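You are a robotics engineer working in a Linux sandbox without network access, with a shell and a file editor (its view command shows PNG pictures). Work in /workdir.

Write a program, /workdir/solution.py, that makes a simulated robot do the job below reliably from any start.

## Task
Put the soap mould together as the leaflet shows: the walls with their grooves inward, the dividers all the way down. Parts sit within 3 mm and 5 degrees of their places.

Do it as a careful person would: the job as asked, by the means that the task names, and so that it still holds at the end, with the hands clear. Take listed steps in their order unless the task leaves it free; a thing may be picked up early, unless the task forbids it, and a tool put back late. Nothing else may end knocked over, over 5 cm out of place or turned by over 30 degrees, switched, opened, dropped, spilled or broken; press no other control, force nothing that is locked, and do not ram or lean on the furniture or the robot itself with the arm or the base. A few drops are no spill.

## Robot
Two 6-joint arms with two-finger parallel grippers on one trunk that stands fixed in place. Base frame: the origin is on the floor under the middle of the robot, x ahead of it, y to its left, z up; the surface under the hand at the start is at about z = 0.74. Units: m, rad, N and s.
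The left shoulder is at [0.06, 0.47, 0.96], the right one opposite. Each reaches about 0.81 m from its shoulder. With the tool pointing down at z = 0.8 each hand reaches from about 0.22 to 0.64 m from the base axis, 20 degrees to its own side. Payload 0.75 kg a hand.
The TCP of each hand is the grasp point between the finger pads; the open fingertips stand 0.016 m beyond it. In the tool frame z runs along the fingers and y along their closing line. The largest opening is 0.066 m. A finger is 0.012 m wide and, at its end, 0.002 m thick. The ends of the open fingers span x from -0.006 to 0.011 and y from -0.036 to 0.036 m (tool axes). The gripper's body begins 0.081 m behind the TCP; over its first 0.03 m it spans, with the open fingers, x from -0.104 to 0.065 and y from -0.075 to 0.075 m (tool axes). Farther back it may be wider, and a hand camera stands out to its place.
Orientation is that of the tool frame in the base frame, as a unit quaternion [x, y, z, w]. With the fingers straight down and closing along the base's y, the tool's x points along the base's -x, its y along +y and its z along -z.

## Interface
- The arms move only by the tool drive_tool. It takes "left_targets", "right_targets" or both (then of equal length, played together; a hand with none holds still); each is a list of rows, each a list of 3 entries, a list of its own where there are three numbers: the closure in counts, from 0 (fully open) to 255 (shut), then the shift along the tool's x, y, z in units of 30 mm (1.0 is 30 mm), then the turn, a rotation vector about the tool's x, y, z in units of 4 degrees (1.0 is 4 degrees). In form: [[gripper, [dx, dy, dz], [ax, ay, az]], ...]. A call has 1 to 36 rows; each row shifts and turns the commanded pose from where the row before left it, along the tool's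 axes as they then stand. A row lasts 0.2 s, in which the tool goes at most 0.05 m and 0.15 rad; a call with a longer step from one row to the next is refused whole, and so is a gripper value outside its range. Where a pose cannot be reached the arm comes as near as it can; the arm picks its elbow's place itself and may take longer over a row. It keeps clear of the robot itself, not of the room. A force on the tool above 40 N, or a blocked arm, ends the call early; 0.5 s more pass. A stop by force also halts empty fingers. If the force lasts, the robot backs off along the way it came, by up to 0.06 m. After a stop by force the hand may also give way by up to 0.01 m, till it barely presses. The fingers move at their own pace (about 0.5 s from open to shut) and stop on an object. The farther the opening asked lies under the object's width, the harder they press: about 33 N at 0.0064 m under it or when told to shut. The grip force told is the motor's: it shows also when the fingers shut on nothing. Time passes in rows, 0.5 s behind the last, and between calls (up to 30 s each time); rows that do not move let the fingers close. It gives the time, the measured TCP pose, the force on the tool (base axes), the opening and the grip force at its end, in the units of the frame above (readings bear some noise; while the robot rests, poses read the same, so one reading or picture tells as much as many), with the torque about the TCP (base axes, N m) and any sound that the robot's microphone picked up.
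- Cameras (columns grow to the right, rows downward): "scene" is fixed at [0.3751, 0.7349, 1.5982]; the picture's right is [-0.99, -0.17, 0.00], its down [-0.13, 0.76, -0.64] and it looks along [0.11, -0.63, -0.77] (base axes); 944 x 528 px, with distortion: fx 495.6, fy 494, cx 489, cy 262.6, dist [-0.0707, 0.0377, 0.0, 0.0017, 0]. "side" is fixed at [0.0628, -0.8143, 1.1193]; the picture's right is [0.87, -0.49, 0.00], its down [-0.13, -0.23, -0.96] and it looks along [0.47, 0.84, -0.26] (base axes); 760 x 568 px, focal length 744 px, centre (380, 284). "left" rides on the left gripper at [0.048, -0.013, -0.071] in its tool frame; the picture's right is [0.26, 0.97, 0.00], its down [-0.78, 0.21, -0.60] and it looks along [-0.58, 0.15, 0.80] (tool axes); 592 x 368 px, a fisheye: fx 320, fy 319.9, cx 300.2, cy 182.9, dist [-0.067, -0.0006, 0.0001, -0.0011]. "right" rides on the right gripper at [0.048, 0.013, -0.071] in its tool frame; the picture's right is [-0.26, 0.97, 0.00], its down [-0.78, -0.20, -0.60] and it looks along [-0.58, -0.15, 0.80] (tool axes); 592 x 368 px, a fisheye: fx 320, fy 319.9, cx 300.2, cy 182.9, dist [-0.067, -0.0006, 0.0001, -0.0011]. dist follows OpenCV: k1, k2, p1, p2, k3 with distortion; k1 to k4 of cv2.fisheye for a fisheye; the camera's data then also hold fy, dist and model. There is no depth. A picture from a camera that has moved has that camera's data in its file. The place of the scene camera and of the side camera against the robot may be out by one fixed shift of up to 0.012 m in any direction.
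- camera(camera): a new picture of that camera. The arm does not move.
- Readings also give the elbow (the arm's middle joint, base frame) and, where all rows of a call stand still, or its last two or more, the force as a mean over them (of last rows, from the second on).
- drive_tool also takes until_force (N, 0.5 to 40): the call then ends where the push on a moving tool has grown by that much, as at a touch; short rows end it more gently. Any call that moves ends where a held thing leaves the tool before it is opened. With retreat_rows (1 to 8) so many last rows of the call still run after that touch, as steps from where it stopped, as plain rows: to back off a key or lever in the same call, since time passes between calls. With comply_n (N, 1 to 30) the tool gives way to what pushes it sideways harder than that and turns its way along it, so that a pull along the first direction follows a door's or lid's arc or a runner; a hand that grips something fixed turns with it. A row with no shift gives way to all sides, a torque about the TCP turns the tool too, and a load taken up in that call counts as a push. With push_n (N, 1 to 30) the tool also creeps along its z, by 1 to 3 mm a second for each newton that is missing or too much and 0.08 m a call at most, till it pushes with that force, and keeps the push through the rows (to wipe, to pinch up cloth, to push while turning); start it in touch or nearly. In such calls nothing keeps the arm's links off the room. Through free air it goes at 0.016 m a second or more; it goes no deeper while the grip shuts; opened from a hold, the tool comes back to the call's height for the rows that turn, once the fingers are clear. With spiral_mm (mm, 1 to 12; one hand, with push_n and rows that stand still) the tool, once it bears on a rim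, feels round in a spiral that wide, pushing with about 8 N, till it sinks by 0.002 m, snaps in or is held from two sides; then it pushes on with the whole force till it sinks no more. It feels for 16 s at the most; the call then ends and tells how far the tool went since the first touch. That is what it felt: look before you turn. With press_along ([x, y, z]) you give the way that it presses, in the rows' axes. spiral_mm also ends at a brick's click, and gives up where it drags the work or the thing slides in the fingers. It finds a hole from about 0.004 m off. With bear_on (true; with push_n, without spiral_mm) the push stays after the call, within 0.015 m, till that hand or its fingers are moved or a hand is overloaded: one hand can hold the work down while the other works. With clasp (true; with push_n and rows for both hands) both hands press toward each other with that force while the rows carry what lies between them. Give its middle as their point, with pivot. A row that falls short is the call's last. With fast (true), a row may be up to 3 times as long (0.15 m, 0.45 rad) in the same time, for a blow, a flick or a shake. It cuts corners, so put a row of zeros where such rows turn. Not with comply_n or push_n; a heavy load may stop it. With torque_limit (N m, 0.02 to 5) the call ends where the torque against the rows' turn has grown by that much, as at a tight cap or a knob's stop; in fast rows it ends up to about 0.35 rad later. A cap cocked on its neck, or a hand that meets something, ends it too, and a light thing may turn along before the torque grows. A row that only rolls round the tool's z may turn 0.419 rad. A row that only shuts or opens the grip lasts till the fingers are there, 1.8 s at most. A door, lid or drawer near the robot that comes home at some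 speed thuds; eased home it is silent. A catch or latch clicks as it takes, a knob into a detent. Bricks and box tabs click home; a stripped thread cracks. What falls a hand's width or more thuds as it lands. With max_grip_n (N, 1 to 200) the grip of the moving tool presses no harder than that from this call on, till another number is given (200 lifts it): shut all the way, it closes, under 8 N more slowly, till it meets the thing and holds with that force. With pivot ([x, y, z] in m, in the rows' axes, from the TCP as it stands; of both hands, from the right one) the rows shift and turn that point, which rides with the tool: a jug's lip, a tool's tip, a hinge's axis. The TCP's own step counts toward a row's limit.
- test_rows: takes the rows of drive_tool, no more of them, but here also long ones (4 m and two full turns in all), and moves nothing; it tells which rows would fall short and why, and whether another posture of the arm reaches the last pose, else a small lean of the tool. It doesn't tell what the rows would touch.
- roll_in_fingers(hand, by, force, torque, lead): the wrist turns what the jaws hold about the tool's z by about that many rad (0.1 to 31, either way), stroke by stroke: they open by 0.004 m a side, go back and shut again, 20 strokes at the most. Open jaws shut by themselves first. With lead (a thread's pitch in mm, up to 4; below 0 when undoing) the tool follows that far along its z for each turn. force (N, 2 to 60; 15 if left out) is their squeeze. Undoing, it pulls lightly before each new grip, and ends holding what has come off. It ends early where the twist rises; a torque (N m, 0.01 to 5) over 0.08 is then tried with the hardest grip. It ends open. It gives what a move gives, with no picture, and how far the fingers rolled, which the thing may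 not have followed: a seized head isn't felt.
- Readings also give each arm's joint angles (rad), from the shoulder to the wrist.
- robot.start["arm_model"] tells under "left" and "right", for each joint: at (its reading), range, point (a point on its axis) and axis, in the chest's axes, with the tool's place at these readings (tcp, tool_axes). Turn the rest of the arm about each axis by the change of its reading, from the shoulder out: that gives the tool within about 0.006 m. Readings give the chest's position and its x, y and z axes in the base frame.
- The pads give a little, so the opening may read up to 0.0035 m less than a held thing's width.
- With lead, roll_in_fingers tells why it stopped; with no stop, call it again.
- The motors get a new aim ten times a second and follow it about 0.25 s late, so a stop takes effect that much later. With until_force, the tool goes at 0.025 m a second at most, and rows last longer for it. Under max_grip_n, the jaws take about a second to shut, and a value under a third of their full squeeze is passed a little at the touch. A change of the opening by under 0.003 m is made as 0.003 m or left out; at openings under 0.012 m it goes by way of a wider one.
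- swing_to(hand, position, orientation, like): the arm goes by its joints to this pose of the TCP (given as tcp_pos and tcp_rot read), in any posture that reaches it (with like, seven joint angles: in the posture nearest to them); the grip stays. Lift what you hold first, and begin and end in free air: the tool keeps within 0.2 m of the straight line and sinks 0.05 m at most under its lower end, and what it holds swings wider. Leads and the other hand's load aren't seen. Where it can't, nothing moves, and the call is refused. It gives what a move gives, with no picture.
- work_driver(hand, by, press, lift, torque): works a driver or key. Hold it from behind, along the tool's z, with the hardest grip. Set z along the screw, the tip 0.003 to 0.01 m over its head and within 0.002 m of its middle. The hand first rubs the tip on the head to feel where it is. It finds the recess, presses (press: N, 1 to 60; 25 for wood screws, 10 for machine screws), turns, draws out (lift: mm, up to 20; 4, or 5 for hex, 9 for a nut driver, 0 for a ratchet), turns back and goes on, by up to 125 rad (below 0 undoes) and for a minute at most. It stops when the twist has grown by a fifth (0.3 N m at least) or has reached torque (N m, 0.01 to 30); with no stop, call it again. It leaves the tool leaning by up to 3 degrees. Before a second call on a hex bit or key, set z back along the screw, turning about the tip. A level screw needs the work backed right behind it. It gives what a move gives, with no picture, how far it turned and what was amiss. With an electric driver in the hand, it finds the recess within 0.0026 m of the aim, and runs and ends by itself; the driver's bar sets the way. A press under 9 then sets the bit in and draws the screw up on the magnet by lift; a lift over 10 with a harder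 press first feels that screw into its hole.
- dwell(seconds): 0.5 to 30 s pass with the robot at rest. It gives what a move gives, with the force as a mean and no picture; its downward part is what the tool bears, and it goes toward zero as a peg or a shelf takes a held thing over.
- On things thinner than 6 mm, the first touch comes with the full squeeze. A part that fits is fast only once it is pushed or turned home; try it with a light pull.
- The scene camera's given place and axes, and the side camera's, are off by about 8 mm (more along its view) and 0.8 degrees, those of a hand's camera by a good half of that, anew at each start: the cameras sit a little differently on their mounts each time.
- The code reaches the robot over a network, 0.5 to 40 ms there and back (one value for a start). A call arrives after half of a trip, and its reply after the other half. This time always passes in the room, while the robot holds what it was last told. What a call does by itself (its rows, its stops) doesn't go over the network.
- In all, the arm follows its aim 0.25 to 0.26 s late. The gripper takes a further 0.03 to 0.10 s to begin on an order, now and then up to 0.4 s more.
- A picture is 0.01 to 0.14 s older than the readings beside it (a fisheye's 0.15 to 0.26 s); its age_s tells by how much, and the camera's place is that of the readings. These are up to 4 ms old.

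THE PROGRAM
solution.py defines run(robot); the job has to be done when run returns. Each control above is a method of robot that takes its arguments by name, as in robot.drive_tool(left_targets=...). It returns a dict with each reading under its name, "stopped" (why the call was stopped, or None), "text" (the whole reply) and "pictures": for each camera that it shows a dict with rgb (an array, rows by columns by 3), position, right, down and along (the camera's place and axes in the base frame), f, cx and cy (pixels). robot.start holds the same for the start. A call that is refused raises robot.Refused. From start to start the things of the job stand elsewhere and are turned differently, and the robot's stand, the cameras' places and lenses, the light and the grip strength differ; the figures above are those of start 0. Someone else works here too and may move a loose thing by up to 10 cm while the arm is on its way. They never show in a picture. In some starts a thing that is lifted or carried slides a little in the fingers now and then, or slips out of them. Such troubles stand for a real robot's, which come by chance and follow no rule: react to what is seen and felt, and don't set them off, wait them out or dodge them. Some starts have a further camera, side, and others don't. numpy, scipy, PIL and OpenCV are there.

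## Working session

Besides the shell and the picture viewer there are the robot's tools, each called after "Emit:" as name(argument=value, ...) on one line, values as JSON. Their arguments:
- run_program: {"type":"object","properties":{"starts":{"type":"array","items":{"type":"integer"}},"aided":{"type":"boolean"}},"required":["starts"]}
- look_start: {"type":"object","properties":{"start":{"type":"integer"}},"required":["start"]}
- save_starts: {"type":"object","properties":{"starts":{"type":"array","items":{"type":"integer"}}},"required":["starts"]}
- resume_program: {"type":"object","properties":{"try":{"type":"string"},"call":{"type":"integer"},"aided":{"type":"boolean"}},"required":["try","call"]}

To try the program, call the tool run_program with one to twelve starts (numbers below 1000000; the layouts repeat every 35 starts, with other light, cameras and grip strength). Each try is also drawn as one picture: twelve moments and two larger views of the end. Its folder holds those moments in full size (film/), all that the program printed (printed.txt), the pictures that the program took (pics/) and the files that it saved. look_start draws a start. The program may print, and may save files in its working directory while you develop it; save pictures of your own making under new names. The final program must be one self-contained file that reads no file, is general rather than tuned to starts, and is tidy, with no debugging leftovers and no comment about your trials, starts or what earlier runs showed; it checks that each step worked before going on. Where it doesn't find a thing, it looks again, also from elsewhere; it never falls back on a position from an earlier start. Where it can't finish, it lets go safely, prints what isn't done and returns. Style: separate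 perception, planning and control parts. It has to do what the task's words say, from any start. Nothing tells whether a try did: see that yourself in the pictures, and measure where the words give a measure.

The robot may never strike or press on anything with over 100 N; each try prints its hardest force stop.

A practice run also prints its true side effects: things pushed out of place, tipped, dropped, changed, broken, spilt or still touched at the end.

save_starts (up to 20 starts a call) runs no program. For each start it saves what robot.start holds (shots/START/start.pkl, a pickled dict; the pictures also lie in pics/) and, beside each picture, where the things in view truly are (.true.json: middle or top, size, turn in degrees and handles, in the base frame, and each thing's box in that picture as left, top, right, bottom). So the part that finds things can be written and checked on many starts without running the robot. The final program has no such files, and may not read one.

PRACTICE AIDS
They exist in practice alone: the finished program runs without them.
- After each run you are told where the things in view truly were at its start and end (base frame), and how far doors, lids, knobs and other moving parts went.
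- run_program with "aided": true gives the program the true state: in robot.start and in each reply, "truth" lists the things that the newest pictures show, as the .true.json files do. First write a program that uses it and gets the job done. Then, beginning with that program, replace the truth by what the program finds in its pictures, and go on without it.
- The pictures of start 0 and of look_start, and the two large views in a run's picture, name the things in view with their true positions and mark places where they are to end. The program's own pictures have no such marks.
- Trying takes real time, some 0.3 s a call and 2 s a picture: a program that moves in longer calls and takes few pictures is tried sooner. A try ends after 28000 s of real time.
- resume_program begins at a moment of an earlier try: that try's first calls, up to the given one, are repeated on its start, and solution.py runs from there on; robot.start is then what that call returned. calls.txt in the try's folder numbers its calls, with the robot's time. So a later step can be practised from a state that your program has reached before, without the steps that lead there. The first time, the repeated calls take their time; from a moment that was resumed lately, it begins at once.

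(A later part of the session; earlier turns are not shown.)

```bash
cd /workdir; cat src/50_hands.py src/52_steps.py src/54_insert.py src/60_job.py
```

```text
# ============================================================================
# Control: moving the hands
# ============================================================================

class Trouble(Exception):
    """A step did not turn out as planned; the job looks round again and goes on from what it finds."""


class Hand:
    """One arm with its gripper and camera.

    The joints stick, so each rests short of its aim by a lag that depends on the way it last moved.
    The hand learns these lags and adds them to its aims."""

    LAGS = np.array([[-3, -36, 3, -2, -9, -5], [3, 8, 11, 3, 0, 4]]) * 1e-3     # moving down, moving up
    SLACK = np.array([2, 2.5, 4, 3, 4, 4]) * 1e-3       # a joint is not turned back for less than this
    RUN_UP = np.array([18, 30, 30, 22, 25, 22]) * 1e-3

    def __init__(self, name, start):
        self.name, self.arm = name, Arm(name, start)
        tool = tool_reading(start, name)
        self.calibration = Calibration(self.arm, inverse(tool) @ camera_pose(start["pictures"][name]))
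        self.read(start)
        self.aim = self.arm.solve(tool)
        self.home = self.arm.solve(pointing_down((0.30, 0.40 * self.arm.side, 1.0), -30 * DEG * self.arm.side))
        self.lags, self.learnt_at = self.LAGS.copy(), self.posture
        self.ways = np.ones(6, int)     # for each joint: 1 if it last moved up
        self.closure = 0
        self.load = None                # the thing that it holds
        self.correction = np.zeros(6)   # from the calibrated pose to the one last seen in a picture

    def read(self, readings):
        self.posture = self.arm.posture(readings)
        self.opening = readings[self.name + "_width"]
        self.force = np.array(readings[self.name + "_wrist_force"])

    @property
    def tool(self):
        return nudged(self.calibration.tool(self.posture), self.correction)

    def posture_for(self, tool):
        return self.calibration.posture(nudged(tool, -self.correction))

    def distance_to(self, tool):
        return np.linalg.norm(difference(tool, self.tool) * [1, 1, 0.5, 0.03, 0.03, 0.05])

    def line_to(self, tool, step):
        """The postures along a straight line to this pose."""
        start = self.tool
        way = difference(tool, start)
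        count = max(1, math.ceil(max(np.linalg.norm(way[:3]), 0.3 * np.linalg.norm(way[3:])) / step))
        path = np.array([self.posture_for(halfway(start, tool, k / count)) for k in range(1, count + 1)])
        if np.isnan(path).any() or (path < self.arm.low).any() or (path > self.arm.high).any():
            raise Trouble(f"the {self.name} hand cannot reach along a line")
        return path

    def run_up(self, tool):
        """Postures that come down to this pose with all joints sliding: only so do they stop where expected."""
        goal = self.posture_for(tool)
        down = goal - self.posture_for(shifted(tool, 20 * MM * UP))
        start = goal - np.where(down > -2e-3, 1, -1) * np.maximum(np.abs(down), self.RUN_UP)
        if np.isnan(start).any():
            raise Trouble(f"the {self.name} hand cannot reach so far")
        return np.r_[joint_line(self.posture, start, 0.04), np.linspace(start, goal, 7)]

    def aims_along(self, path, steady):
        """The aims that take the joints through these postures, after one that only takes up the lags.

        In a steady move a joint keeps the lag that it has, unless it has to turn back."""
        lag, last, runs, aims = self.aim - self.posture, self.posture, np.zeros(6), []
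        for posture in path:
            step = posture - last
            runs = np.where(step * runs < 0, 0, runs) + step
            ways = np.where(np.abs(runs) > self.SLACK, runs > 0, self.ways)
            anew = (ways != self.ways) | ((np.abs(runs) > self.SLACK) & (not steady))
            lag, self.ways = np.where(anew, self.lags[ways, range(6)], lag), ways
            if not aims:
                aims.append(self.aim + 0.8 * (last + lag - self.aim))
            aims.append(np.clip(posture + lag, self.arm.low + 0.005, self.arm.high - 0.005))
            last = posture
        return aims

    def learn_lags(self):
        """After a run-up: take over the lags, wholly in a new posture and in part in the same one."""
        share = 0.5 if np.abs(self.posture - self.learnt_at).max() < 0.1 else 0.9
        self.lags[self.ways, range(6)] += share * (self.aim - self.posture - self.lags[self.ways, range(6)])
        self.learnt_at = self.posture

    def row(self, start, end):
        step = inverse(self.arm.tool(start)) @ self.arm.tool(end)
        return [self.closure, (step[:3, 3] / 0.03).tolist(), (rotation_vector(step[:3, :3]) / (4 * DEG)).tolist()]

    def rows_needed(self, start, end):
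        way = difference(self.arm.tool(end), self.arm.tool(start))
        return max(1, math.ceil(max(np.linalg.norm(way[:3]) / 0.044, np.linalg.norm(way[3:]) / 0.135)))


class Motion:
    """Sends the hands' moves to the robot."""

    MOST_ROWS, REST_ROWS = 36, 2

    def __init__(self, robot):
        self.robot = robot
        self.hands = [Hand(name, robot.start) for name in ("left", "right")]
        self.aims_known = True

    def other(self, hand):
        return self.hands[hand is self.hands[0]]

    def read(self, reply):
        for hand in self.hands:
            hand.read(reply)
        return reply

    def drive(self, aims, **options):
        """Take each of these hands through its list of aims, and let them come to rest."""
        ways = {hand: [hand.aim] for hand in aims}
        for k in range(max(map(len, aims.values())) + self.REST_ROWS):
            ahead = [some[min(k, len(some) - 1)] for some in aims.values()]
            count = max(hand.rows_needed(ways[hand][-1], aim) for hand, aim in zip(aims, ahead))
            for way, aim in zip(ways.values(), ahead):
                way.extend(np.linspace(way[-1], aim, count + 1)[1:])
        for first in range(0, len(next(iter(ways.values()))) - 1, self.MOST_ROWS):
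            parts = {hand: way[first:first + self.MOST_ROWS + 1] for hand, way in ways.items()}
            rows = {hand.name + "_targets": [hand.row(a, b) for a, b in zip(part, part[1:])]
                    for hand, part in parts.items()}
            reply = self.read(self.robot.drive_tool(**rows, **options))
            for hand, part in parts.items():
                hand.aim = hand.posture if reply["stopped"] else part[-1]
            if reply["stopped"]:
                self.aims_known = False
                raise Trouble(f"a move was stopped: {reply['stopped']}")

    def follow(self, paths, steady=False):
        """Move each of these hands through its postures."""
        self.drive({hand: hand.aims_along(path, steady) for hand, path in paths.items()})

    def straight(self, goals, step=10 * MM):
        self.follow({hand: hand.line_to(tool, step) for hand, tool in goals.items()}, steady=True)

    def reach(self, goals, tolerance=1.5 * MM, tries=3):
        """Bring these hands down to poses in free air, again and again till their readings show them there."""
        for _ in range(tries):
            self.follow({hand: hand.run_up(tool) for hand, tool in goals.items()})
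            for hand in goals:
                hand.learn_lags()
            goals = {hand: tool for hand, tool in goals.items() if hand.distance_to(tool) > tolerance}
            if not goals:
                break

    def renew_aims(self):
        """A stop leaves the aims uncertain. With the hands in free air, give them outright."""
        for hand in [] if self.aims_known else self.hands:
            tool, angles = hand.arm.tool(hand.aim), np.zeros(7)
            angles[Arm.JOINTS] = hand.aim * hand.arm.sense
            self.read(self.robot.swing_to(hand=hand.name, position=tool[:3, 3].tolist(), like=angles.tolist(),
                                          orientation=Rotation.from_matrix(tool[:3, :3]).as_quat().tolist()))
        self.aims_known = True

    def relax(self, hands):
        """Take back the aims to where the hands have got to, so that they press on nothing."""
        self.drive({hand: list(np.linspace(hand.aim, hand.posture + hand.lags.mean(0), 4)[1:]) for hand in hands})

    def set_fingers(self, hands, opening):
        """Open the fingers this far; 0 shuts them on what lies between them."""
        closure = int(round(255 * (1 - opening / FULL_OPENING)))
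        if any(hand.closure != closure for hand in hands):
            for hand in hands:
                hand.closure = closure
            self.drive({hand: [hand.aim] * 2 for hand in hands})
# ============================================================================
# Control: the single steps
# ============================================================================

class Steps:
    """Looking round, taking, setting down and sliding, each with its checks."""

    SWEEP = ((0.34, 0.36, 0, -25), (0.42, 0.46, -120, -25), (0.5, 0.44, -90, -25),      # x, y, yaw and tilt, for the left
             (0.5, 0.30, -60, -10), (0.5, 0.22, -60, 5), (0.26, 0.22, -30, -10))
    CLEAR_Z = TABLE_Z + BASE_TOP + SHORT_DIVIDER.height + 15 * MM

    def __init__(self, robot):
        self.motion, self.scene = Motion(robot), Scene()
        self.hands = self.motion.hands
        self.eyes, self.planner = Eyes(robot, self.hands, self.scene), Planner(self.scene, self.hands)

    def try_travel(self, hand, posture):
        path = Router(hand, self.motion.other(hand), self.planner.terrain()).route(posture)
        if path is not None:
            hand.correction = np.zeros(6)
            self.motion.follow({hand: path})
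        return path is not None

    def park(self, hand):
        if np.abs(hand.posture - hand.home).max() > 0.1 and not self.try_travel(hand, hand.home):
            raise Trouble(f"the {hand.name} hand finds no way back")

    def travel(self, hand, tool):
        posture = hand.calibration.posture(tool)
        if np.isnan(posture).any() or not self.try_travel(hand, posture):
            raise Trouble(f"the {hand.name} hand finds no clear way")

    def rise(self, hand, height):
        """Go straight up, or as far as the arm gets."""
        for share in (1, 0.8, 0.6, 0.4):
            tool = shifted(hand.tool, share * height * UP)
            if hand.arm.ease(hand.posture_for(tool)) > -0.1:
                return self.motion.straight({hand: tool})

    def withdraw(self):
        """Whatever the hands were doing: keep what they truly hold, let go of all else and get clear."""
        self.motion.relax(self.hands)
        for hand in self.hands:
            if hand.load is not None and not self.grips(hand, hand.load.shape.thickness):
                hand.load.pose = hand.tool @ hand.load.seat
                hand.load.carrier = hand.load = None
            if hand.load is None and hand.closure == 255:
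                self.motion.set_fingers([hand], hand.opening + 14 * MM)
        for hand in self.hands:
            lowest = carry(hand.tool, hand_points(hand))[:, 2].min()
            if lowest < self.CLEAR_Z:
                self.rise(hand, self.CLEAR_Z - lowest)
        self.motion.renew_aims()

    def look_round(self):
        """Take both cameras over the table and find all things anew."""
        for hand in self.hands:
            self.park(hand)
        self.motion.set_fingers([hand for hand in self.hands if hand.load is None], FULL_OPENING)
        views = []
        for x, y, yaw, tilt in self.SWEEP:
            self.motion.follow({hand: joint_line(hand.posture, hand.calibration.posture(pointing_down(
                (x, hand.arm.side * y, 1.05), hand.arm.side * yaw * DEG, tilt * DEG)), 0.09) for hand in self.hands})
            views += self.eyes.views(self.hands)
        self.motion.follow({hand: joint_line(hand.posture, hand.home, 0.09) for hand in self.hands})
        lost = self.eyes.survey(views)
        if lost:
            raise Trouble("not found: " + ", ".join(map(str, lost)))

    def close_in(self, targets, wanted):
        """Bring open hands down onto their grasps, which are given in the frame of the wanted thing."""
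        def goals(above):
            return {hand: shifted(wanted.pose @ target, above * UP) for hand, target in targets.items()}

        for _ in range(3):
            self.motion.reach(goals(26 * MM))
            self.eyes.look(list(targets), [wanted])
            if all(hand.distance_to(goal) < 2.5 * MM for hand, goal in goals(26 * MM).items()):
                break
        self.motion.straight(goals(0), 7 * MM)

    @staticmethod
    def grips(hand, thickness):
        return max(thickness - 3.7 * MM, 1.2 * MM) < hand.opening < thickness + 1.5 * MM

    def check_grip(self, hand, thickness):
        if not self.grips(hand, thickness):
            raise Trouble(f"the {hand.name} hand's fingers are {hand.opening / MM:.1f} mm apart")

    def take(self, transfer):
        hand, part = transfer.hand, transfer.part
        target = transfer.tipped @ transfer.grasp
        self.park(self.motion.other(hand))
        self.travel(hand, shifted(part.pose @ target, HOVER * UP))
        self.motion.set_fingers([hand], FULL_OPENING)
        before = part.corners()
        fit = self.eyes.look([hand], [part])
        if np.abs(part.corners() - before).max() > 9 * MM:
            raise Trouble(f"the {part} has been moved")
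        if part.shape.colour == WALL and faces_wrong_way(fit.views, part):
            part.pose = turned_round(part.pose)
            raise Trouble(f"the {part} faces the other way")
        self.motion.set_fingers([hand], transfer.opening)
        self.close_in({hand: target}, part)
        seen = inverse(part.pose @ transfer.tipped) @ hand.tool
        self.motion.set_fingers([hand], 0)
        self.check_grip(hand, part.shape.thickness)
        hand.load, part.carrier = part, hand
        part.seat = inverse(shifted(transfer.grasp, (seen - transfer.grasp)[:3, 3] * [1, 0, 1]))
        self.rise(hand, HOVER)
        self.check_grip(hand, part.shape.thickness)

    def let_go(self, hand, carrier=None, seat=None):
        part = hand.load
        part.pose = hand.tool @ part.seat
        self.motion.set_fingers([hand], GRASPS[part.shape].opening)
        hand.load, part.carrier, part.seat = None, carrier, seat
        self.rise(hand, 60 * MM)
        self.motion.set_fingers([hand], FULL_OPENING)

    def set_down(self, transfer):
        hand, part = transfer.hand, transfer.part
        self.travel(hand, shifted(transfer.goal, HOVER * UP) @ inverse(part.seat))
        for above, step in ((12 * MM, 10 * MM), (-3 * MM, 3 * MM)):
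            self.motion.straight({hand: shifted(transfer.goal, above * UP) @ inverse(part.seat)}, step)
        self.check_grip(hand, part.shape.thickness)
        self.let_go(hand)
        self.eyes.look([hand], [part])

    def slide_base(self, grasps, way):
        """Pinch two pins of the base and draw it along the way."""
        base = self.scene.base
        for hand in self.hands:
            self.park(hand)
        for hand, grasp in grasps.items():
            self.travel(hand, shifted(base.pose @ grasp, HOVER * UP))
        self.motion.set_fingers(self.hands, FULL_OPENING)
        self.eyes.look(self.hands, [base])
        self.motion.set_fingers(self.hands, PinGrasps.OPENING)
        for above in (20 * MM, 0):
            self.motion.reach({hand: shifted(base.pose @ grasp, above * UP) for hand, grasp in grasps.items()})
            self.eyes.look(self.hands, [base])
        self.motion.set_fingers(self.hands, 0)
        for hand in self.hands:
            self.check_grip(hand, 8 * MM)
        grips = {hand: inverse(base.pose) @ hand.tool for hand in self.hands}
        lead = np.zeros(3)
        for poses in np.array_split(way[1:], math.ceil(len(way) / 6)):
            paths = {hand: hand.posture_for(shifted(poses @ grip, lead)) for hand, grip in grips.items()}
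            if any(np.isnan(path).any() for path in paths.values()):
                break
            self.motion.follow(paths)
            self.scene.put(base, self.base_between(grips))
            lead = np.clip(lead + 0.8 * (poses[-1] - base.pose)[:3, 3], -12 * MM, 12 * MM) * [1, 1, 0]
        self.motion.relax(self.hands)
        self.motion.set_fingers(self.hands, PinGrasps.OPENING)
        self.motion.straight({hand: shifted(hand.tool, HOVER / 2 * UP) for hand in self.hands})
        self.motion.set_fingers(self.hands, FULL_OPENING)
        self.eyes.look(self.hands, [base])

    @staticmethod
    def base_between(grips):
        """The pose of the base, from the two hands that hold it."""
        on_base = np.array([carry(grip, PAD) for grip in grips.values()])
        in_room = np.array([carry(hand.tool, PAD) for hand in grips])
        yaw = np.subtract(*(math.atan2(*(pair[0] - pair[1])[1::-1]) for pair in (in_room, on_base)))
        x, y, _ = in_room.mean(0) - about_z(yaw) @ on_base.mean(0)
        return flat_pose(x, y, TABLE_Z, yaw)
# ============================================================================
# Control: putting a part into the mould
# ============================================================================

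class Insertion:
    """One hand lowers a part into its place while the other hand's camera watches."""

    def __init__(self, steps, transfer):
        self.steps, self.transfer = steps, transfer
        self.motion, self.eyes, self.base = steps.motion, steps.eyes, steps.scene.base
        self.hand, self.part, self.entry = transfer.hand, transfer.part, transfer.place.entry
        self.watcher = steps.motion.other(self.hand)

    @property
    def seat(self):
        return self.base.pose @ self.transfer.goal

    def misses(self):
        """How far the part's two lower ends lie from their seats: along the part, across it and upward."""
        ends = self.part.shape.bounds * [1, 0, 0]
        return carry(inverse(self.seat) @ self.part.pose, ends) - ends

    def tool_at(self, height):
        return shifted(self.seat, height * UP) @ inverse(self.part.seat)

    def look(self):
        self.steps.check_grip(self.hand, self.part.shape.thickness)
        self.eyes.look([self.watcher, self.hand], [self.part, self.base])
        return self.misses()

    def post_watcher(self, sights):
        """Send the watcher to the best of the sights that it has not been to yet, and look."""
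        while sights:
            if self.steps.try_travel(self.watcher, sights.pop(0)):
                return self.look()
        raise Trouble(f"the {self.watcher.name} hand finds nowhere to watch from")

    def line_up(self):
        """Bring the part to just above where it engages."""
        for _ in range(4):
            self.motion.reach({self.hand: self.tool_at(self.entry + 5 * MM)}, 1 * MM, tries=2)
            if (np.abs(self.look())[:, :2] < [1.0 * MM, 1.4 * MM]).all():
                break

    def wiggle(self, height):
        """Press lightly toward this height while moving to and fro, first along the part and then across it."""
        corners = np.array([(0, 0), (0, 0), (2, 0), (-2, 0), (0, 0), (0, 2), (0, -2), (0, 0)]) * MM
        shifts = np.linspace(corners[:-1], corners[1:], 3, axis=1)[:, 1:].reshape(-1, 2) @ self.seat[:3, :2].T
        self.motion.follow({self.hand: np.array([
            self.hand.posture_for(shifted(self.tool_at(height), shift)) for shift in shifts])})

    def sinks_to(self, height):
        """Look, and wiggle for as long as that helps, till the whole part is below this height."""
        misses = self.look()
        for _ in range(4):
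            before = misses[:, 2].max()
            if before < height:
                break
            self.wiggle(misses[:, 2].mean() - 7 * MM)
            misses = self.look()
            if misses[:, 2].max() > before - 1.5 * MM:
                break
        return misses[:, 2].max() < height

    def push_home(self):
        drop = self.misses()[:, 2].mean() - self.entry + 8 * MM
        self.motion.straight({self.hand: shifted(self.hand.tool, -drop * UP)}, 4 * MM)
        if not self.sinks_to(self.entry - 3.5 * MM):
            return False
        self.motion.straight({self.hand: self.tool_at(-4 * MM)}, 6 * MM)
        return self.sinks_to(1.4 * MM)

    def draw_out(self):
        self.motion.straight({self.hand: shifted(self.hand.tool, (self.entry + 12 * MM - self.misses()[:, 2].min()) * UP)})
        self.look()

    def run(self):
        self.steps.travel(self.hand, self.tool_at(self.entry + 25 * MM))
        self.motion.set_fingers([self.watcher], FULL_OPENING)
        sights = Sights(self.steps.planner, self.eyes, self.watcher, self.transfer).ranked()
        for attempt in range(6):
            if attempt % 2 == 0:
                self.post_watcher(sights)
            self.line_up()
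            if self.push_home():
                break
            self.draw_out()
        else:
            raise Trouble(f"the {self.part} does not go in")
        self.motion.relax([self.hand])
        self.part.place = self.transfer.place
        self.steps.let_go(self.hand, self.base, self.transfer.goal)
        self.eyes.look([self.watcher, self.hand], [self.part, self.base])
# ============================================================================
# The job
# ============================================================================

class Job:
    """Puts the mould together, looking round anew whenever a step has not turned out as planned."""

    MOST_SETBACKS = 4

    def __init__(self, robot):
        self.steps, self.refusal = Steps(robot), robot.Refused
        self.scene, self.planner = self.steps.scene, self.steps.planner

    def carry_out(self, transfer):
        self.steps.take(transfer)
        self.deliver(transfer)

    def deliver(self, transfer):
        if transfer.place is None:
            self.steps.set_down(transfer)
        else:
            Insertion(self.steps, transfer).run()

    def bring_base_near(self):
        for _ in range(10):
            stations = Stations(self.planner)
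            if stations.well_placed():
                return
            slide = stations.best_slide()
            if slide.obstacles:
                self.carry_out(min((self.planner.aside(
                    wall, [place for place in PLACES if place.shape is wall.shape], slide.poses[-1],
                    slide.swept(self.scene.base)) for wall in slide.obstacles), key=lambda transfer: transfer.cost))
            else:
                self.steps.slide_base(*PinGrasps(self.planner).best(slide.poses))
        raise Trouble("the base does not come within reach")

    def work(self):
        self.steps.look_round()
        for hand in self.steps.hands:
            if hand.load is not None:
                self.deliver(self.planner.onward(hand))
        if not any(part.place for part in self.scene.parts):
            self.bring_base_near()
        while self.planner.open_places():
            self.carry_out(self.planner.next_transfer())
        for hand in self.steps.hands:
            self.steps.park(hand)

    def run(self):
        for setback in range(self.MOST_SETBACKS):
            try:
                if setback:
                    self.steps.withdraw()
                return self.work()
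            except (Trouble, self.refusal) as trouble:
                print(f"Setback: {trouble}")


def run(robot):
    Job(robot).run()
```

```bash
cd /workdir; cat dev/hook.py dev/n.sh dev/v.py dev/sum.py dev/build.sh dev/sub.py; ls dev runs | head -100
```

```text
# ---- development harness ----
import pickle as _pickle, traceback as _tb, time as _time, os as _os
np.set_printoptions(precision=2, suppress=True, linewidth=200)
_F=[None]; _R=[None]; _N=[0]
def note(*a): print('[%d]'%(len(_R[0].log)-1),*a,file=_F[0],flush=True)
class Rec:
    def __init__(s, robot):
        s.r=robot; s.log=[('start',{},robot.start)]; s.Refused=robot.Refused; s.start=robot.start
    def __getattr__(s,n):
        def f(**k):
            o=getattr(s.r,n)(**k); s.log.append((n,k,o))
            if o.get('stopped'): note('STOPPED',o['stopped'])
            for l in o['text'].split('\n'):
                if 'sound' in l.lower() or 'hear' in l.lower(): note('SOUND',l[:200])
            return o
        return f
    def save(s): _pickle.dump(s.log,open('log.pkl','wb'))
def _draw(view,edges,scale=1.5):
    im=cv2.resize(view.picture.rgb.astype(np.uint8),None,fx=scale,fy=scale,interpolation=cv2.INTER_CUBIC)
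    b=cv2.resize(view.picture.blind,im.shape[1::-1])>0; im[b]=im[b]//4*3+np.array([0,0,40],np.uint8)
    if edges is not None and len(edges):
        miss,sure=edges.misses(1.0); uv=view.project(edges.world())
        for p,m,s in zip(uv,miss,sure):
            cv2.circle(im,tuple(np.rint(((p+.5)*scale-.5)*16).astype(int)),14,(0,0,255) if s>.4 and abs(m)<1.2 else (255,0,255),-1,cv2.LINE_AA,4)
    return im
def _wrap(cls,name,before=None,after=None):
    f=getattr(cls,name)
    def g(self,*a,**k):
        if before: before(self,*a,**k)
        r=f(self,*a,**k)
        if after: after(self,r,*a,**k)
        return r
    setattr(cls,name,g)
_LAST=[None]
_wrap(Fit,'solve_warily',after=lambda s,r,*a,**k:_LAST.__setitem__(0,s))
_wrap(Fit,'solve',after=lambda s,r,*a,**k:_LAST.__setitem__(0,s))
_look0=Eyes.look
def _look(self,hands,wanted,*a,**k):
    try: return _look0(self,hands,wanted,*a,**k)
    finally:
        f=_LAST[0]; n=len(_R[0].log)-1
        cv2.imwrite('look%03d.jpg'%n,np.hstack([_draw(v,e) for v,e in zip(f.views,f.edges)])[:,:,::-1],[cv2.IMWRITE_JPEG_QUALITY,92])
        note('  look',' '.join('%s %d/%d'%(str(t)[:5],*f.support(self.scene.group(t))) for t in wanted),'corr',' '.join('%s%s'%(h.name[0],np.round(h.correction[:3]*1000,1)) for h in hands))
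Eyes.look=_look
def _desc(t): return '%s %s %s c%.1f off%.0f tilt%.0f lean%.0f'%(t.hand.name,t.part,PLACES.index(t.place) if t.place else 'ASIDE %s'%t.goal[:2,3],t.cost,carry(t.grasp,PAD)[0]*1000,math.asin(t.grasp[0,2])/DEG,math.asin(t.tipped[2,1])/DEG)
_wrap(Steps,'take',before=lambda s,t:note('TAKE',_desc(t)),after=lambda s,r,t:note('  taken w%.1f'%(t.hand.opening*1000),'grip',(inverse(t.part.seat)-t.grasp)[:3,3]*1000))
_wrap(Steps,'slide_base',before=lambda s,g,w:note('SLIDE',w[0][:2,3],'%.0f'%(yaw_of(w[0])/DEG),'->',w[-1][:2,3],'%.0f'%(yaw_of(w[-1])/DEG)),after=lambda s,r,g,w:note('  slid, off by',(s.scene.base.pose-w[-1])[:2,3]*1000,'%.1f'%(wrap(yaw_of(s.scene.base.pose)-yaw_of(w[-1]))/DEG)))
_wrap(Steps,'close_in',after=lambda s,r,T,w:note('  closed in',*[difference(w.pose@g,h.tool)[:3]@(w.pose@g)[:3,:3]*1000 for h,g in T.items()]))
_wrap(Steps,'look_round',before=lambda s:note('LOOK ROUND'))
def _il(s,r,*a):
    g=difference(inverse(s.part.seat),s.transfer.grasp); f=_LAST[0]; sp=f.spread(s.part,s.base,s.part.shape.bounds*[1,0,0]).max(0)
    note('    miss x%.1f y%.1f,%.1f z%.1f,%.1f'%(r[0,0]*1000,*(r[:,1]*1000),*((r[:,2]-s.entry)*1000)),'roll%.1f'%(math.asin((inverse(s.seat)@s.part.pose)[2,1])/DEG),'grip',np.round(g[:3]*1000,1),np.round(g[3:]/DEG,1),'sd',sp*1000,'F',np.round(s.hand.force))
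_wrap(Insertion,'look',after=_il)
_wrap(Insertion,'run',after=lambda s,r:note('  PLACED',np.round(s.misses()*1000,1).tolist()))
_reach0=Motion.reach
def _reach(self,goals,*a,**k):
    L={h:[] for h in goals}; f0=self.follow
    def f(paths,**k):
        f0(paths,**k)
        for h in paths: L[h].append(np.round(difference(h.tool,goals[h])[:3]*1000,1).tolist()); _Q.append((h.name,h.load and h.load.shape.name,h.posture,h.aim,paths[h][-1],h.ways,h.lags.copy()))
    self.follow=f
    try: _reach0(self,goals,*a,**k)
    finally: del self.follow
    for h in L: note('      reach',h.name[0],str(L[h]).replace(' ',''))
_Q=[]
Motion.reach=_reach
_wrap(Insertion,'wiggle',before=lambda s,h:note('    WIGGLE'))
_wrap(Insertion,'draw_out',before=lambda s:note('    DRAW OUT'))
_print=print
def print(*a,**k):
    if 'file' not in k:
        note('PRINT',*a)
        if __import__('sys').exc_info()[0]: note(''.join(_tb.format_exc().splitlines(True)[-9:]))
    _print(*a,**k)
_run0=run
def run(robot):
    _R[0]=r=Rec(robot); _F[0]=open('notes.txt','w'); t0=_time.time()
    try: _run0(r)
    except Exception as e: note('EXC',_tb.format_exc()); print('EXC',repr(e))
    finally:
        note('real %.0f s, cpu %.0f s'%(_time.time()-t0,_time.process_time())); r.save(); _pickle.dump(_Q,open('lags.pkl','wb'))
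#!/bin/bash
# n.sh START [grep pattern]
d=$(ls -d /workdir/runs/*_start$1 | tail -1); echo $d
if [ -n "$2" ]; then grep -E "$2" $d/notes.txt; else grep -vE '^ ' $d/notes.txt; fi
import sys,glob,cv2,numpy as np
# v.py START "n1,n2" [scale] [cols]
d=sorted(glob.glob('runs/*_start%s'%sys.argv[1]))[-1] if not '/' in sys.argv[1] else sys.argv[1]
sc=float(sys.argv[3]) if len(sys.argv)>3 else 0.8
ims=[cv2.imread('%s/look%03d.jpg'%(d,int(n))) for n in sys.argv[2].split(',')]
T=[]
for n,im in zip(sys.argv[2].split(','),ims):
    for k in range(im.shape[1]//888):
        t=cv2.resize(im[:,k*888:(k+1)*888],None,fx=sc,fy=sc,interpolation=cv2.INTER_AREA if sc<1 else cv2.INTER_CUBIC); cv2.putText(t,n,(5,22),0,0.7,(0,255,255),2); T.append(t)
c=int(sys.argv[4]) if len(sys.argv)>4 else 2
while len(T)%c: T.append(T[0]*0)
cv2.imwrite('v/m.png',np.vstack([np.hstack(T[i:i+c]) for i in range(0,len(T),c)]))
import sys,glob,re
for d in sorted(glob.glob('runs/%s_*'%sys.argv[1]),key=lambda d:int(d.split('start')[1])):
    out=[]
    for l in open(d+'/notes.txt'):
        m=re.match(r'\[(\d+)\] +(\S+) ?(.*)',l)
        if not m: continue
        n,k,r=m.groups()
        if k=='TAKE': w=r.split(); out.append(' %s:%s%s%s'%(n,w[0][0],w[1][:2],w[3][0]))
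        elif k=='SLIDE': out.append(' %s:SL'%n)
        elif k=='WIGGLE': out.append('w')
        elif k=='DRAW': out.append('D')
        elif k=='PLACED': out.append('+')
        elif k in('PRINT','EXC','SOUND'): out.append(' <%s %s>'%(n,r.replace('Setback: ','')[:70]))
        elif k=='real': out.append(' | '+r)
    print(d[5:],''.join(out))
#!/bin/bash
# build.sh [extra files]: joins the sources into solution.py
cd /workdir; python3 - "$@" <<'PY'
import glob,sys
parts=[open(f).read().strip('\n') for f in sorted(glob.glob('src/*.py'))+sys.argv[1:]]
open('solution.py','w').write('\n\n\n'.join(parts)+'\n')
PY
python3 -c "import solution" && wc -l solution.py
def sub(fn,*pairs):
    s=open('/workdir/'+fn).read()
    for a,b in zip(pairs[::2],pairs[1::2]):
        if isinstance(a,tuple): i=s.index(a[0]); j=s.index(a[1],i) if a[1] else len(s); s=s[:i]+b+s[j:]
        else: assert a in s,(fn,a); s=s.replace(a,b)
    open('/workdir/'+fn,'w').write(s)
dev:
a1.py
a8.py
aims.py
build.sh
c1.py
col.py
e1.py
e2.py
e3.py
f1.py
g1.py
g2.py
g3.py
hook.py
kin0.py
lens0.py
mont.py
n.sh
p1.py
p2.py
pl.py
pl2.py
plot.py
pre.py
q1.py
rec.py
s1.py
s2.py
s3.py
s4.py
s5.py
s6.py
s7.py
shapes_param.py
sub.py
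sum.py
t1.py
v.py
x1.py
x2.py
x3.py
x4.py
x5.py
x6.py
x7.py
x8.py
xbase.py
xmove.py
z.py

runs:
004_start0
005_start0
006_start0
009_start70
009_start71
009_start72
009_start73
009_start74
009_start75
009_start76
009_start77
009_start78
009_start79
009_start80
009_start81
010_start0
011_start0
012_start0
013_start0
014_start0
015_start0
016_start1
016_start2
016_start3
016_start4
016_start5
016_start6
```

```bash
cd /workdir; sed -n '/\[242\]/,/\[380\]/p' runs/016_start5/notes.txt | cut -c1-190; ls runs/016_start5 | grep -v look
```

```text
[242]   look base 240/248 corr l[-0.1  0.7 -1.6] r[-0.4 -0.2 -0.8]
[242]   slid, off by [ 0.25 -1.24] -1.7
[242] TAKE left side wall 1 c1.7 off-13 tilt5 lean0
[246]   look side  155/262 corr l[-0.4  0.2 -0.1]
[248]       reach l [[0.7,0.0,-0.5]]
[250]   look side  222/275 corr l[0.  0.1 0.4]
[251]   closed in [0.39 0.31 1.07]
[253]   taken w21.3 grip [-0.49  0.    1.03]
[258]   look side  360/408 base 156/186 corr r[-0.   0.5  0.2] l[-0.2 -0.5 -1.6]
[258]     miss x-2.7 y0.7,1.0 z21.5,25.4 roll1.0 grip [-0.5 -0.3 -0.7] [-0.1  0.6  0.2] sd [0.25 0.32 0.38] F [-1.  0.  0.]
[260]       reach l [[0.4,-1.1,0.7],[0.6,0.1,0.2]]
[263]   look side  325/351 base 109/128 corr r[0.4 0.4 0.3] l[-0.4 -0.2 -1.8]
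[263]     miss x0.7 y0.9,-0.8 z4.2,5.7 roll-0.6 grip [-0.3 -0.4 -1.1] [0.3 0.8 0.1] sd [0.24 0.35 0.44] F [ 0. -2.  2.]
[267]   look side  308/334 base 102/122 corr r[0.1 0.7 0.7] l[-0.1 -0.5 -1.8]
[267]     miss x0.4 y0.7,0.7 z-8.0,-7.3 roll-0.6 grip [-0.3 -0.5 -1.3] [0.3 0.7 0.1] sd [0.23 0.35 0.45] F [ 0. -1.  2.]
[271]   look side  287/310 base 90/103 corr r[-0.3 -0.   0.4] l[-0.   0.2 -1.9]
[271]     miss x-0.5 y2.1,1.1 z-22.1,-21.0 roll0.3 grip [-0.4 -0.6 -1.5] [0.  0.8 0.2] sd [0.21 0.39 0.5 ] F [-3.  6. 11.]
[278]   look side  522/560 base 695/757 corr r[-0.   0.8  0.2] l[ 0.4 -0.9 -2.1]
[278]   PLACED [[-0.5, 1.2, 0.6], [-0.5, 0.4, 0.3]]
[278] TAKE left side wall 0 c2.8 off13 tilt-10 lean0
[282]   look side  181/217 corr l[ 0.7  0.4 -0.3]
[285]       reach l [[0.6,-1.6,2.1],[-0.1,1.0,0.3]]
[287]   look side  310/337 corr l[-0.  -0.2 -0.1]
[288]   closed in [-0.59 -1.19  0.97]
[290]   taken w21.3 grip [-0.42  0.    1.06]
[295]   look side  397/430 base 355/434 corr r[0.3 0.6 0.5] l[-0.2 -0.5 -1.7]
[295]     miss x-3.1 y-12.3,6.6 z11.6,12.4 roll-1.5 grip [-0.5  0.2  0.8] [0.1 0.2 0.3] sd [0.3  0.42 0.42] F [-4.  9. -1.]
[297]       reach l [[-2.0,0.5,-3.3],[1.1,0.4,-3.2]]
[300]   look side  347/359 base 331/407 corr r[0.4 0.4 0.2] l[-0.6 -0.2 -2.3]
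[300]     miss x-1.3 y-3.0,0.9 z2.6,0.2 roll0.4 grip [-0.2  0.4  0.2] [-0.4 -0.6  0.4] sd [0.31 0.55 0.48] F [-0. -1.  2.]
[302]       reach l [[1.2,-0.3,-1.9],[0.9,1.0,-3.5]]
[305]   look side  326/337 base 347/414 corr r[0.4 0.3 0.3] l[-0.7 -0.1 -2.4]
[305]     miss x-0.6 y-1.0,-0.8 z0.3,2.1 roll0.2 grip [-0.2  0.4  0.2] [-0.8 -0.7  0.4] sd [0.32 0.57 0.5 ] F [ 1. -4.  4.]
[309]   look side  305/317 base 342/407 corr r[ 0.2  0.  -0. ] l[-0.1  0.2 -2.1]
[309]     miss x-0.6 y0.3,-1.3 z-11.4,4.3 roll1.1 grip [-0.5  0.4  0.8] [-1.1  2.9  0.7] sd [0.34 0.57 0.51] F [ 1. -3.  5.]
[309]     WIGGLE
[313]   look side  285/298 base 330/400 corr r[ 0.2 -0.2  0.2] l[-0.1  0.1 -1.9]
[313]     miss x-0.9 y-0.6,2.1 z-13.6,-11.2 roll0.4 grip [-0.3  0.5  0.7] [-1.6  3.4  0.8] sd [0.33 0.59 0.53] F [-4.  9. -3.]
[317]   look side  276/294 base 318/390 corr r[0.2 0.  0. ] l[-0.   0.1 -1.7]
[317]     miss x-1.0 y0.7,1.7 z-20.9,-19.8 roll0.6 grip [-0.2  0.4  0.7] [-1.2  3.8  0.7] sd [0.34 0.62 0.56] F [0. 1. 8.]
[317]     WIGGLE
[321]   look side  274/289 base 321/391 corr r[ 0.1 -0.2  0. ] l[-0.1  0.1 -1.8]
[321]     miss x-1.2 y0.6,2.7 z-20.8,-19.7 roll0.4 grip [-0.   0.4  0.3] [-1.   4.8  0.6] sd [0.36 0.62 0.57] F [-5. 10.  2.]
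[321]     DRAW OUT
[325]   look side  286/300 base 337/412 corr r[ 0.7 -0.   0.1] l[-0.2 -0.4 -2. ]
[325]     miss x-1.0 y-0.6,2.0 z-10.2,-1.3 roll-0.7 grip [0.2 0.6 0.5] [-1.8  5.   1.1] sd [0.35 0.57 0.51] F [ 0. -4. -7.]
[326]       reach l [[0.3,0.2,1.1]]
[329]   look side  298/318 base 354/415 corr r[0.6 0.  1.5] l[ 0.5 -0.9 -0.3]
[329]     miss x-7.2 y-0.4,5.9 z0.2,13.7 roll0.2 grip [0.9 0.6 0.4] [-1.8  7.9  1.3] sd [0.33 0.47 0.6 ] F [ 1. -1.  2.]
[331]       reach l [[-0.7,-0.5,-1.0],[-0.7,0.2,-0.0]]
[334]   look side  310/325 base 344/404 corr r[0.5 0.1 1.3] l[-0.3 -0.3 -0.3]
[334]     miss x0.4 y-2.8,0.3 z6.5,3.1 roll-0.7 grip [1.1 0.5 0.5] [-1.1  7.7  0.7] sd [0.31 0.45 0.59] F [1. 0. 2.]
[336]       reach l [[0.4,1.0,-0.5],[-0.4,-1.2,0.5]]
[339]   look side  304/321 base 349/406 corr r[0.3 0.1 1.2] l[-0.4 -0.2 -0.4]
[339]     miss x0.6 y-0.0,1.5 z4.3,5.3 roll-0.0 grip [1.  0.4 0.5] [-0.9  7.6  0.6] sd [0.31 0.44 0.58] F [ 1. -2.  2.]
[340]       reach l [[0.1,0.3,-0.5]]
[343]   look side  306/320 base 350/409 corr r[0.2 0.3 1.4] l[-0.2 -0.2 -0.5]
[343]     miss x-0.5 y-0.3,-1.1 z5.3,3.2 roll-0.1 grip [1.1 0.4 0.5] [-0.9  7.5  0.6] sd [0.31 0.45 0.58] F [ 0. -0.  1.]
[347]   look side  277/291 base 338/396 corr r[-0.   0.1  1.5] l[ 0.1 -0.1 -0.8]
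[347]     miss x-1.0 y1.4,-0.6 z-10.2,6.2 roll0.7 grip [1.3 0.5 0. ] [-1.3 11.   0.8] sd [0.33 0.46 0.61] F [-1.  5.  5.]
[347]     WIGGLE
[351]   look side  250/267 base 331/397 corr r[-0.3  0.3  1.9] l[ 1.  -0.5  0.3]
[351]     miss x-1.8 y3.0,-0.3 z-17.8,7.4 roll0.8 grip [1.7 0.5 0.1] [-1.6 16.4  0.8] sd [0.35 0.52 0.64] F [-2.  6.  3.]
[351]     DRAW OUT
[355]   look side  245/264 base 350/407 corr r[ 0.  -0.6  0. ] l[ 0.2 -1.2 -2.1]
[355]     miss x-1.7 y3.6,-2.6 z-15.9,10.4 roll-0.5 grip [2.1 1.  0.6] [-3.4 14.9  2.6] sd [0.34 0.48 0.62] F [  2.  -4. -13.]
[359]   look side  292/318 base 310/378 corr r[-0.7 -1.  -0.7] l[-0.2 -0.5 -2.5]
[359]     miss x0.2 y6.8,2.1 z-14.3,12.2 roll-1.2 grip [2.3 0.9 0.5] [-3.1 15.1  2.2] sd [0.28 0.61 0.61] F [  2.  -6. -12.]
[361]       reach l [[-4.3,-4.9,4.4],[3.2,4.7,-3.0]]
[364]   look side  250/291 base 267/389 corr r[0.2 0.1 3.3] l[ 1.1 -0.2  0.9]
[364]     miss x-9.9 y-16.3,3.5 z-6.9,14.8 roll-1.1 grip [4.  0.4 0.8] [-1.2 18.8  1. ] sd [0.29 0.48 0.47] F [ 0. -2.  0.]
[366]       reach l [[2.4,1.7,-0.4],[-0.2,-1.0,0.5]]
[369]   look side  260/305 base 267/383 corr r[-0.3  0.3  2.1] l[ 0.6  0.4 -0.1]
[369]     miss x-0.5 y-5.0,2.2 z5.9,2.1 roll-0.6 grip [4.  0.3 1. ] [-0.5 18.   0.3] sd [0.27 0.67 0.68] F [ 0. -3.  2.]
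[371]       reach l [[-1.5,-1.6,-0.4],[0.8,0.5,-0.3]]
[374]   look side  250/296 base 281/380 corr r[-0.3 -0.2  1.7] l[ 0.4  0.4 -0.4]
[374]     miss x-1.3 y-2.2,-0.3 z7.0,1.4 roll0.5 grip [4.1 0.3 1.3] [-0.8 17.1  0. ] sd [0.27 0.69 0.64] F [ 0. -2.  3.]
[376]       reach l [[1.1,0.9,0.0],[-1.3,-0.6,-0.7]]
[379]   look side  264/299 base 308/386 corr r[-0.3  0.   1.5] l[ 0.4  0.2 -0.7]
[379]     miss x0.7 y1.0,-0.8 z6.1,1.6 roll-0.1 grip [3.9 0.3 1.4] [-0.8 15.8  0.3] sd [0.28 0.68 0.66] F [ 1. -3.  3.]
[383]   look side  264/292 base 293/376 corr r[-0.3 -0.3  1.8] l[ 0.6  0.4 -0.5]
[383]     miss x-0.7 y2.0,-0.7 z-11.1,5.2 roll0.6 grip [4.5 0.3 0.9] [-1.1 20.5  0.3] sd [0.29 0.69 0.69] F [-0.  0.  4.]
[383]     WIGGLE
[387]   look side  247/279 base 288/382 corr r[-0.6 -0.6  2.1] l[ 0.6  0.9 -0.9]
[387]     miss x-0.5 y2.1,-1.3 z-18.7,6.4 roll0.5 grip [ 5.4  0.3 -0. ] [-1.4 26.2  0.6] sd [0.28 0.85 0.76] F [-1.  6.  2.]
[387]     DRAW OUT
[391]   look side  249/268 base 333/433 corr r[ 0.2 -1.3 -2.1] l[ 0.7  1.3 -4.3]
[391]     miss x-0.4 y-0.1,-11.1 z-21.3,6.0 roll-1.2 grip [5.4 1.  0.8] [-3.1 24.5  2.8] sd [0.23 0.43 0.46] F [  3.  -6. -13.]
[393]       reach l [[0.3,1.6,-7.5],[-0.3,1.8,-1.1]]
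[396]   look side  232/273 base 333/425 corr r[-0.2 -0.4  1. ] l[ 0.7 -0.6 -1.2]
[396]     miss x-3.9 y-5.3,7.8 z5.5,7.3 roll-0.9 grip [6.2 0.5 1.7] [-1.4 25.3  1.6] sd [0.26 0.93 0.81] F [ 0. -5. -1.]
[398]       reach l [[2.2,-0.9,4.6],[1.8,-1.0,5.1]]
[401]   look side  274/293 base 257/345 corr r[-0.3 -0.6  1.9] l[ 0.3  0.4 -1. ]
[401]     miss x-3.7 y-4.2,4.3 z19.5,1.8 roll0.4 grip [6.4 0.3 2.5] [-1.  22.4  0.3] sd [0.26 0.7  0.64] F [ 1. -1.  1.]
[403]       reach l [[1.6,1.6,1.4],[1.4,-0.5,3.5]]
[406]   look side  262/282 base 263/348 corr r[-0.5 -0.3  1.7] l[ 0.4  0.2 -0.6]
[406]     miss x-4.3 y0.3,0.8 z20.2,-1.1 roll0.3 grip [6.5 0.3 3.4] [-1.1 18.3  0.3] sd [0.26 0.71 0.63] F [ 1. -4.  4.]
[408]       reach l [[1.2,-0.5,2.3],[0.7,-0.4,1.8]]
[411]   look side  289/302 base 280/365 corr r[-0.2 -0.6  1.5] l[ 0.2  0.7 -1.4]
[411]     miss x-3.0 y0.0,-0.6 z13.2,-0.2 roll-0.1 grip [7.2 0.3 3.7] [-1.1 16.5  0.4] sd [0.25 0.67 0.59] F [ 3. -3.  4.]
[415]   look side  257/276 base 308/386 corr r[-0.6 -0.5  1.4] l[ 0.7  0.4 -0.9]
[415]     miss x-0.6 y1.9,-0.6 z-19.0,6.7 roll0.6 grip [8.4 0.3 3.2] [-1.3 24.   0.4] sd [0.25 0.69 0.69] F [ 2. -3.  9.]
[415]     WIGGLE
[419]   look side  247/270 base 315/399 corr r[-0.5 -0.5  1.8] l[ 0.7  0.5 -1. ]
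[419]     miss x-0.7 y2.0,-0.6 z-18.9,6.6 roll0.6 grip [9.2 0.4 2.1] [-1.6 29.7  0.9] sd [0.25 0.83 0.77] F [ 2.  4. 10.]
[419]     DRAW OUT
[423]   look side  240/266 base 339/445 corr r[ 0.5 -2.6 -4.2] l[ 0.5  2.  -6.9]
[423]     miss x0.1 y-1.5,-9.5 z-21.2,4.2 roll-1.4 grip [9.1 0.5 2.5] [-2.6 27.9  0.8] sd [0.19 0.45 0.49] F [  8.  -5. -14.]
[427]   look side  205/242 base 303/411 corr r[ 0.5 -2.4 -2.8] l[-0.2  2.4 -8.1]
[427]     miss x0.4 y-1.2,-9.2 z-21.1,4.4 roll-1.2 grip [9.1 0.5 2.5] [-3.  27.8  0.7] sd [0.25 0.46 0.62] F [  7.  -6. -17.]
[429]       reach l [[3.6,3.9,-10.5],[0.1,0.6,3.3]]
[432]   look side  231/248 base 301/387 corr r[-0.7 -0.7  2.9] l[-0.   0.2 -1.6]
[432]     miss x-1.1 y6.8,0.5 z15.1,14.1 roll-0.5 grip [9.9 0.7 3.5] [-2.3 27.9  2.3] sd [0.27 0.88 0.92] F [ 5. -1.  0.]
[434]       reach l [[1.2,-0.8,6.9],[1.1,-0.1,5.5]]
[437]   look side  224/246 base 291/358 corr r[-0.7 -0.9  3.1] l[ 0.2 -0.1 -0.6]
[437]     miss x-0.8 y-3.4,3.4 z6.1,14.3 roll0.7 grip [10.8  0.5  3.7] [-1.8 29.9  1.3] sd [0.28 0.91 0.95] F [ 4. -0.  4.]
[439]       reach l [[1.3,-1.0,4.2],[1.2,-1.7,2.9]]
[442]   look side  234/248 base 262/357 corr r[-0.9 -0.   2.7] l[ 1.1  0.6 -2.5]
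[442]     miss x-0.4 y-2.6,4.5 z-1.3,13.9 roll0.2 grip [11.2  0.4  1.9] [-1.7 32.9  0.5] sd [0.29 0.91 0.98] F [ 4. -3.  5.]
[444]       reach l [[1.5,-0.4,2.3],[0.6,-1.8,2.3]]
[447]   look side  229/254 base 288/368 corr r[-1.1 -0.5  3. ] l[ 1.3  0.5 -2.2]
[447]     miss x-0.7 y-2.8,3.8 z-0.3,12.1 roll-0.2 grip [12.8  0.3  2.2] [-0.7 35.4 -0.2] sd [0.28 0.85 0.89] F [ 4. -3.  8.]
[451]   look side  223/253 base 293/373 corr r[-1.  -0.5  2.8] l[ 1.1  0.5 -2.3]
[451]     miss x-0.7 y-2.8,3.6 z-0.5,11.8 roll-0.4 grip [12.8  0.2  2.2] [-0.5 35.4 -0.2] sd [0.29 0.84 0.88] F [ 5. -3.  9.]
[451]     WIGGLE
[455]   look side  235/258 base 298/380 corr r[-1.  -0.4  2.7] l[ 0.9  0.3 -2.3]
[455]     miss x-1.3 y-1.8,3.1 z12.4,12.2 roll1.1 grip [12.8  0.2  2.1] [-0.4 35.2 -0.3] sd [0.25 0.81 0.84] F [7. 3. 4.]
[455]     DRAW OUT
[459]   look side  236/262 base 285/377 corr r[-0.7 -0.8  2.6] l[ 0.9  0.3 -2.4]
[459]     miss x-1.3 y-0.9,2.5 z11.9,12.2 roll0.7 grip [12.9  0.2  2.2] [-0.2 35.3 -0.2] sd [0.25 0.79 0.82] F [5. 6. 3.]
[461]       reach l [[-0.7,0.2,10.6],[-0.5,-0.2,8.2]]
[464]   look side  240/262 base 286/384 corr r[-0.7 -0.9  1.4] l[ 0.3  0.6 -2.2]
[464]     miss x-1.2 y-1.5,1.4 z11.3,12.6 roll0.1 grip [15.   0.2  3.3] [-0.1 35.7 -0.4] sd [0.27 0.77 0.81] F [ 7. -4.  3.]
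[466]       reach l [[-0.3,-1.6,7.6],[-1.2,-1.5,7.8]]
[469]   look side  294/317 base 304/389 corr r[-1.6 -0.1  2.1] l[ 0.8 -0.1 -1.1]
[469]     miss x-1.1 y3.5,2.1 z11.5,14.5 roll0.2 grip [16.8  0.2  3.5] [-0.  36.1 -0.2] sd [0.27 0.73 0.79] F [ 7. -4.  5.]
[471]       reach l [[0.1,-4.3,9.5],[-0.8,-3.1,10.4]]
[474]   look side  321/338 base 302/388 corr r[-1.1 -0.   2.3] l[ 1.2  0.3 -1.5]
[474]     miss x-1.0 y2.0,3.6 z11.7,15.5 roll0.6 grip [19.2  0.2  4.1] [ 0.1 37.1 -0.6] sd [0.28 0.74 0.79] F [ 7. -5.  6.]
[476]       reach l [[1.6,-5.0,13.7],[0.0,-3.9,12.8]]
[479]   look side  307/349 base 285/390 corr r[-2.1 -0.5  1.1] l[ 1.4 -0.3 -0.5]
[479]     miss x1.7 y-4.7,11.7 z-3.0,33.2 roll-0.2 grip [23.3 -0.8  2.9] [ 2.1 44.4 -3.1] sd [0.3  0.81 0.85] F [11. -6.  3.]
[483]   look side  314/363 base 300/402 corr r[-1.1 -0.5  1.5] l[ 1.6  1.  -1.7]
[483]     miss x1.8 y-6.3,9.4 z-4.6,31.1 roll-0.2 grip [23.3 -0.8  2.9] [ 2.2 44.5 -3.2] sd [0.3  0.77 0.82] F [11. -5.  4.]
[483]     WIGGLE
[487]   look side  295/329 base 340/424 corr r[-0.7 -0.6  0.3] l[ 0.7  0.1 -1.3]
[487]     miss x-0.4 y19.2,8.0 z45.6,38.9 roll0.5 grip [24.3 -0.4  3.3] [ 1.1 41.7 -1.8] sd [0.31 0.58 0.67] F [10. -2.  5.]
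[487]     DRAW OUT
[491]   look side  341/367 base 334/431 corr r[-1.3 -0.2 -0.4] l[ 0.8  0.2 -1. ]
[491]     miss x-0.1 y-0.5,7.4 z20.5,39.1 roll-2.4 grip [25.5 -1.1  2.4] [ 3.1 45.3 -4.6] sd [0.3  0.64 0.71] F [14. -8.  4.]
[491] PRINT Setback: the side wall does not go in
[491]     ~~~~~~~~~~~~^^^^^^^^^^
  File "solution.py", line 2203, in deliver
    Insertion(self.steps, transfer).run()
    ~~~~~~~~~~~~~~~~~~~~~~~~~~~~~~~~~~~^^
  File "solution.py", line 2274, in g
    r=f(self,*a,**k)
  File "solution.py", line 2175, in run
    raise Trouble(f"the {self.part} does not go in")
<run_path>.Trouble: the side wall does not go in

[491] real 763 s, cpu 48 s
calls.txt
film
film.png
lags.pkl
log.pkl
notes.txt
pics
printed.txt
solution.py
```

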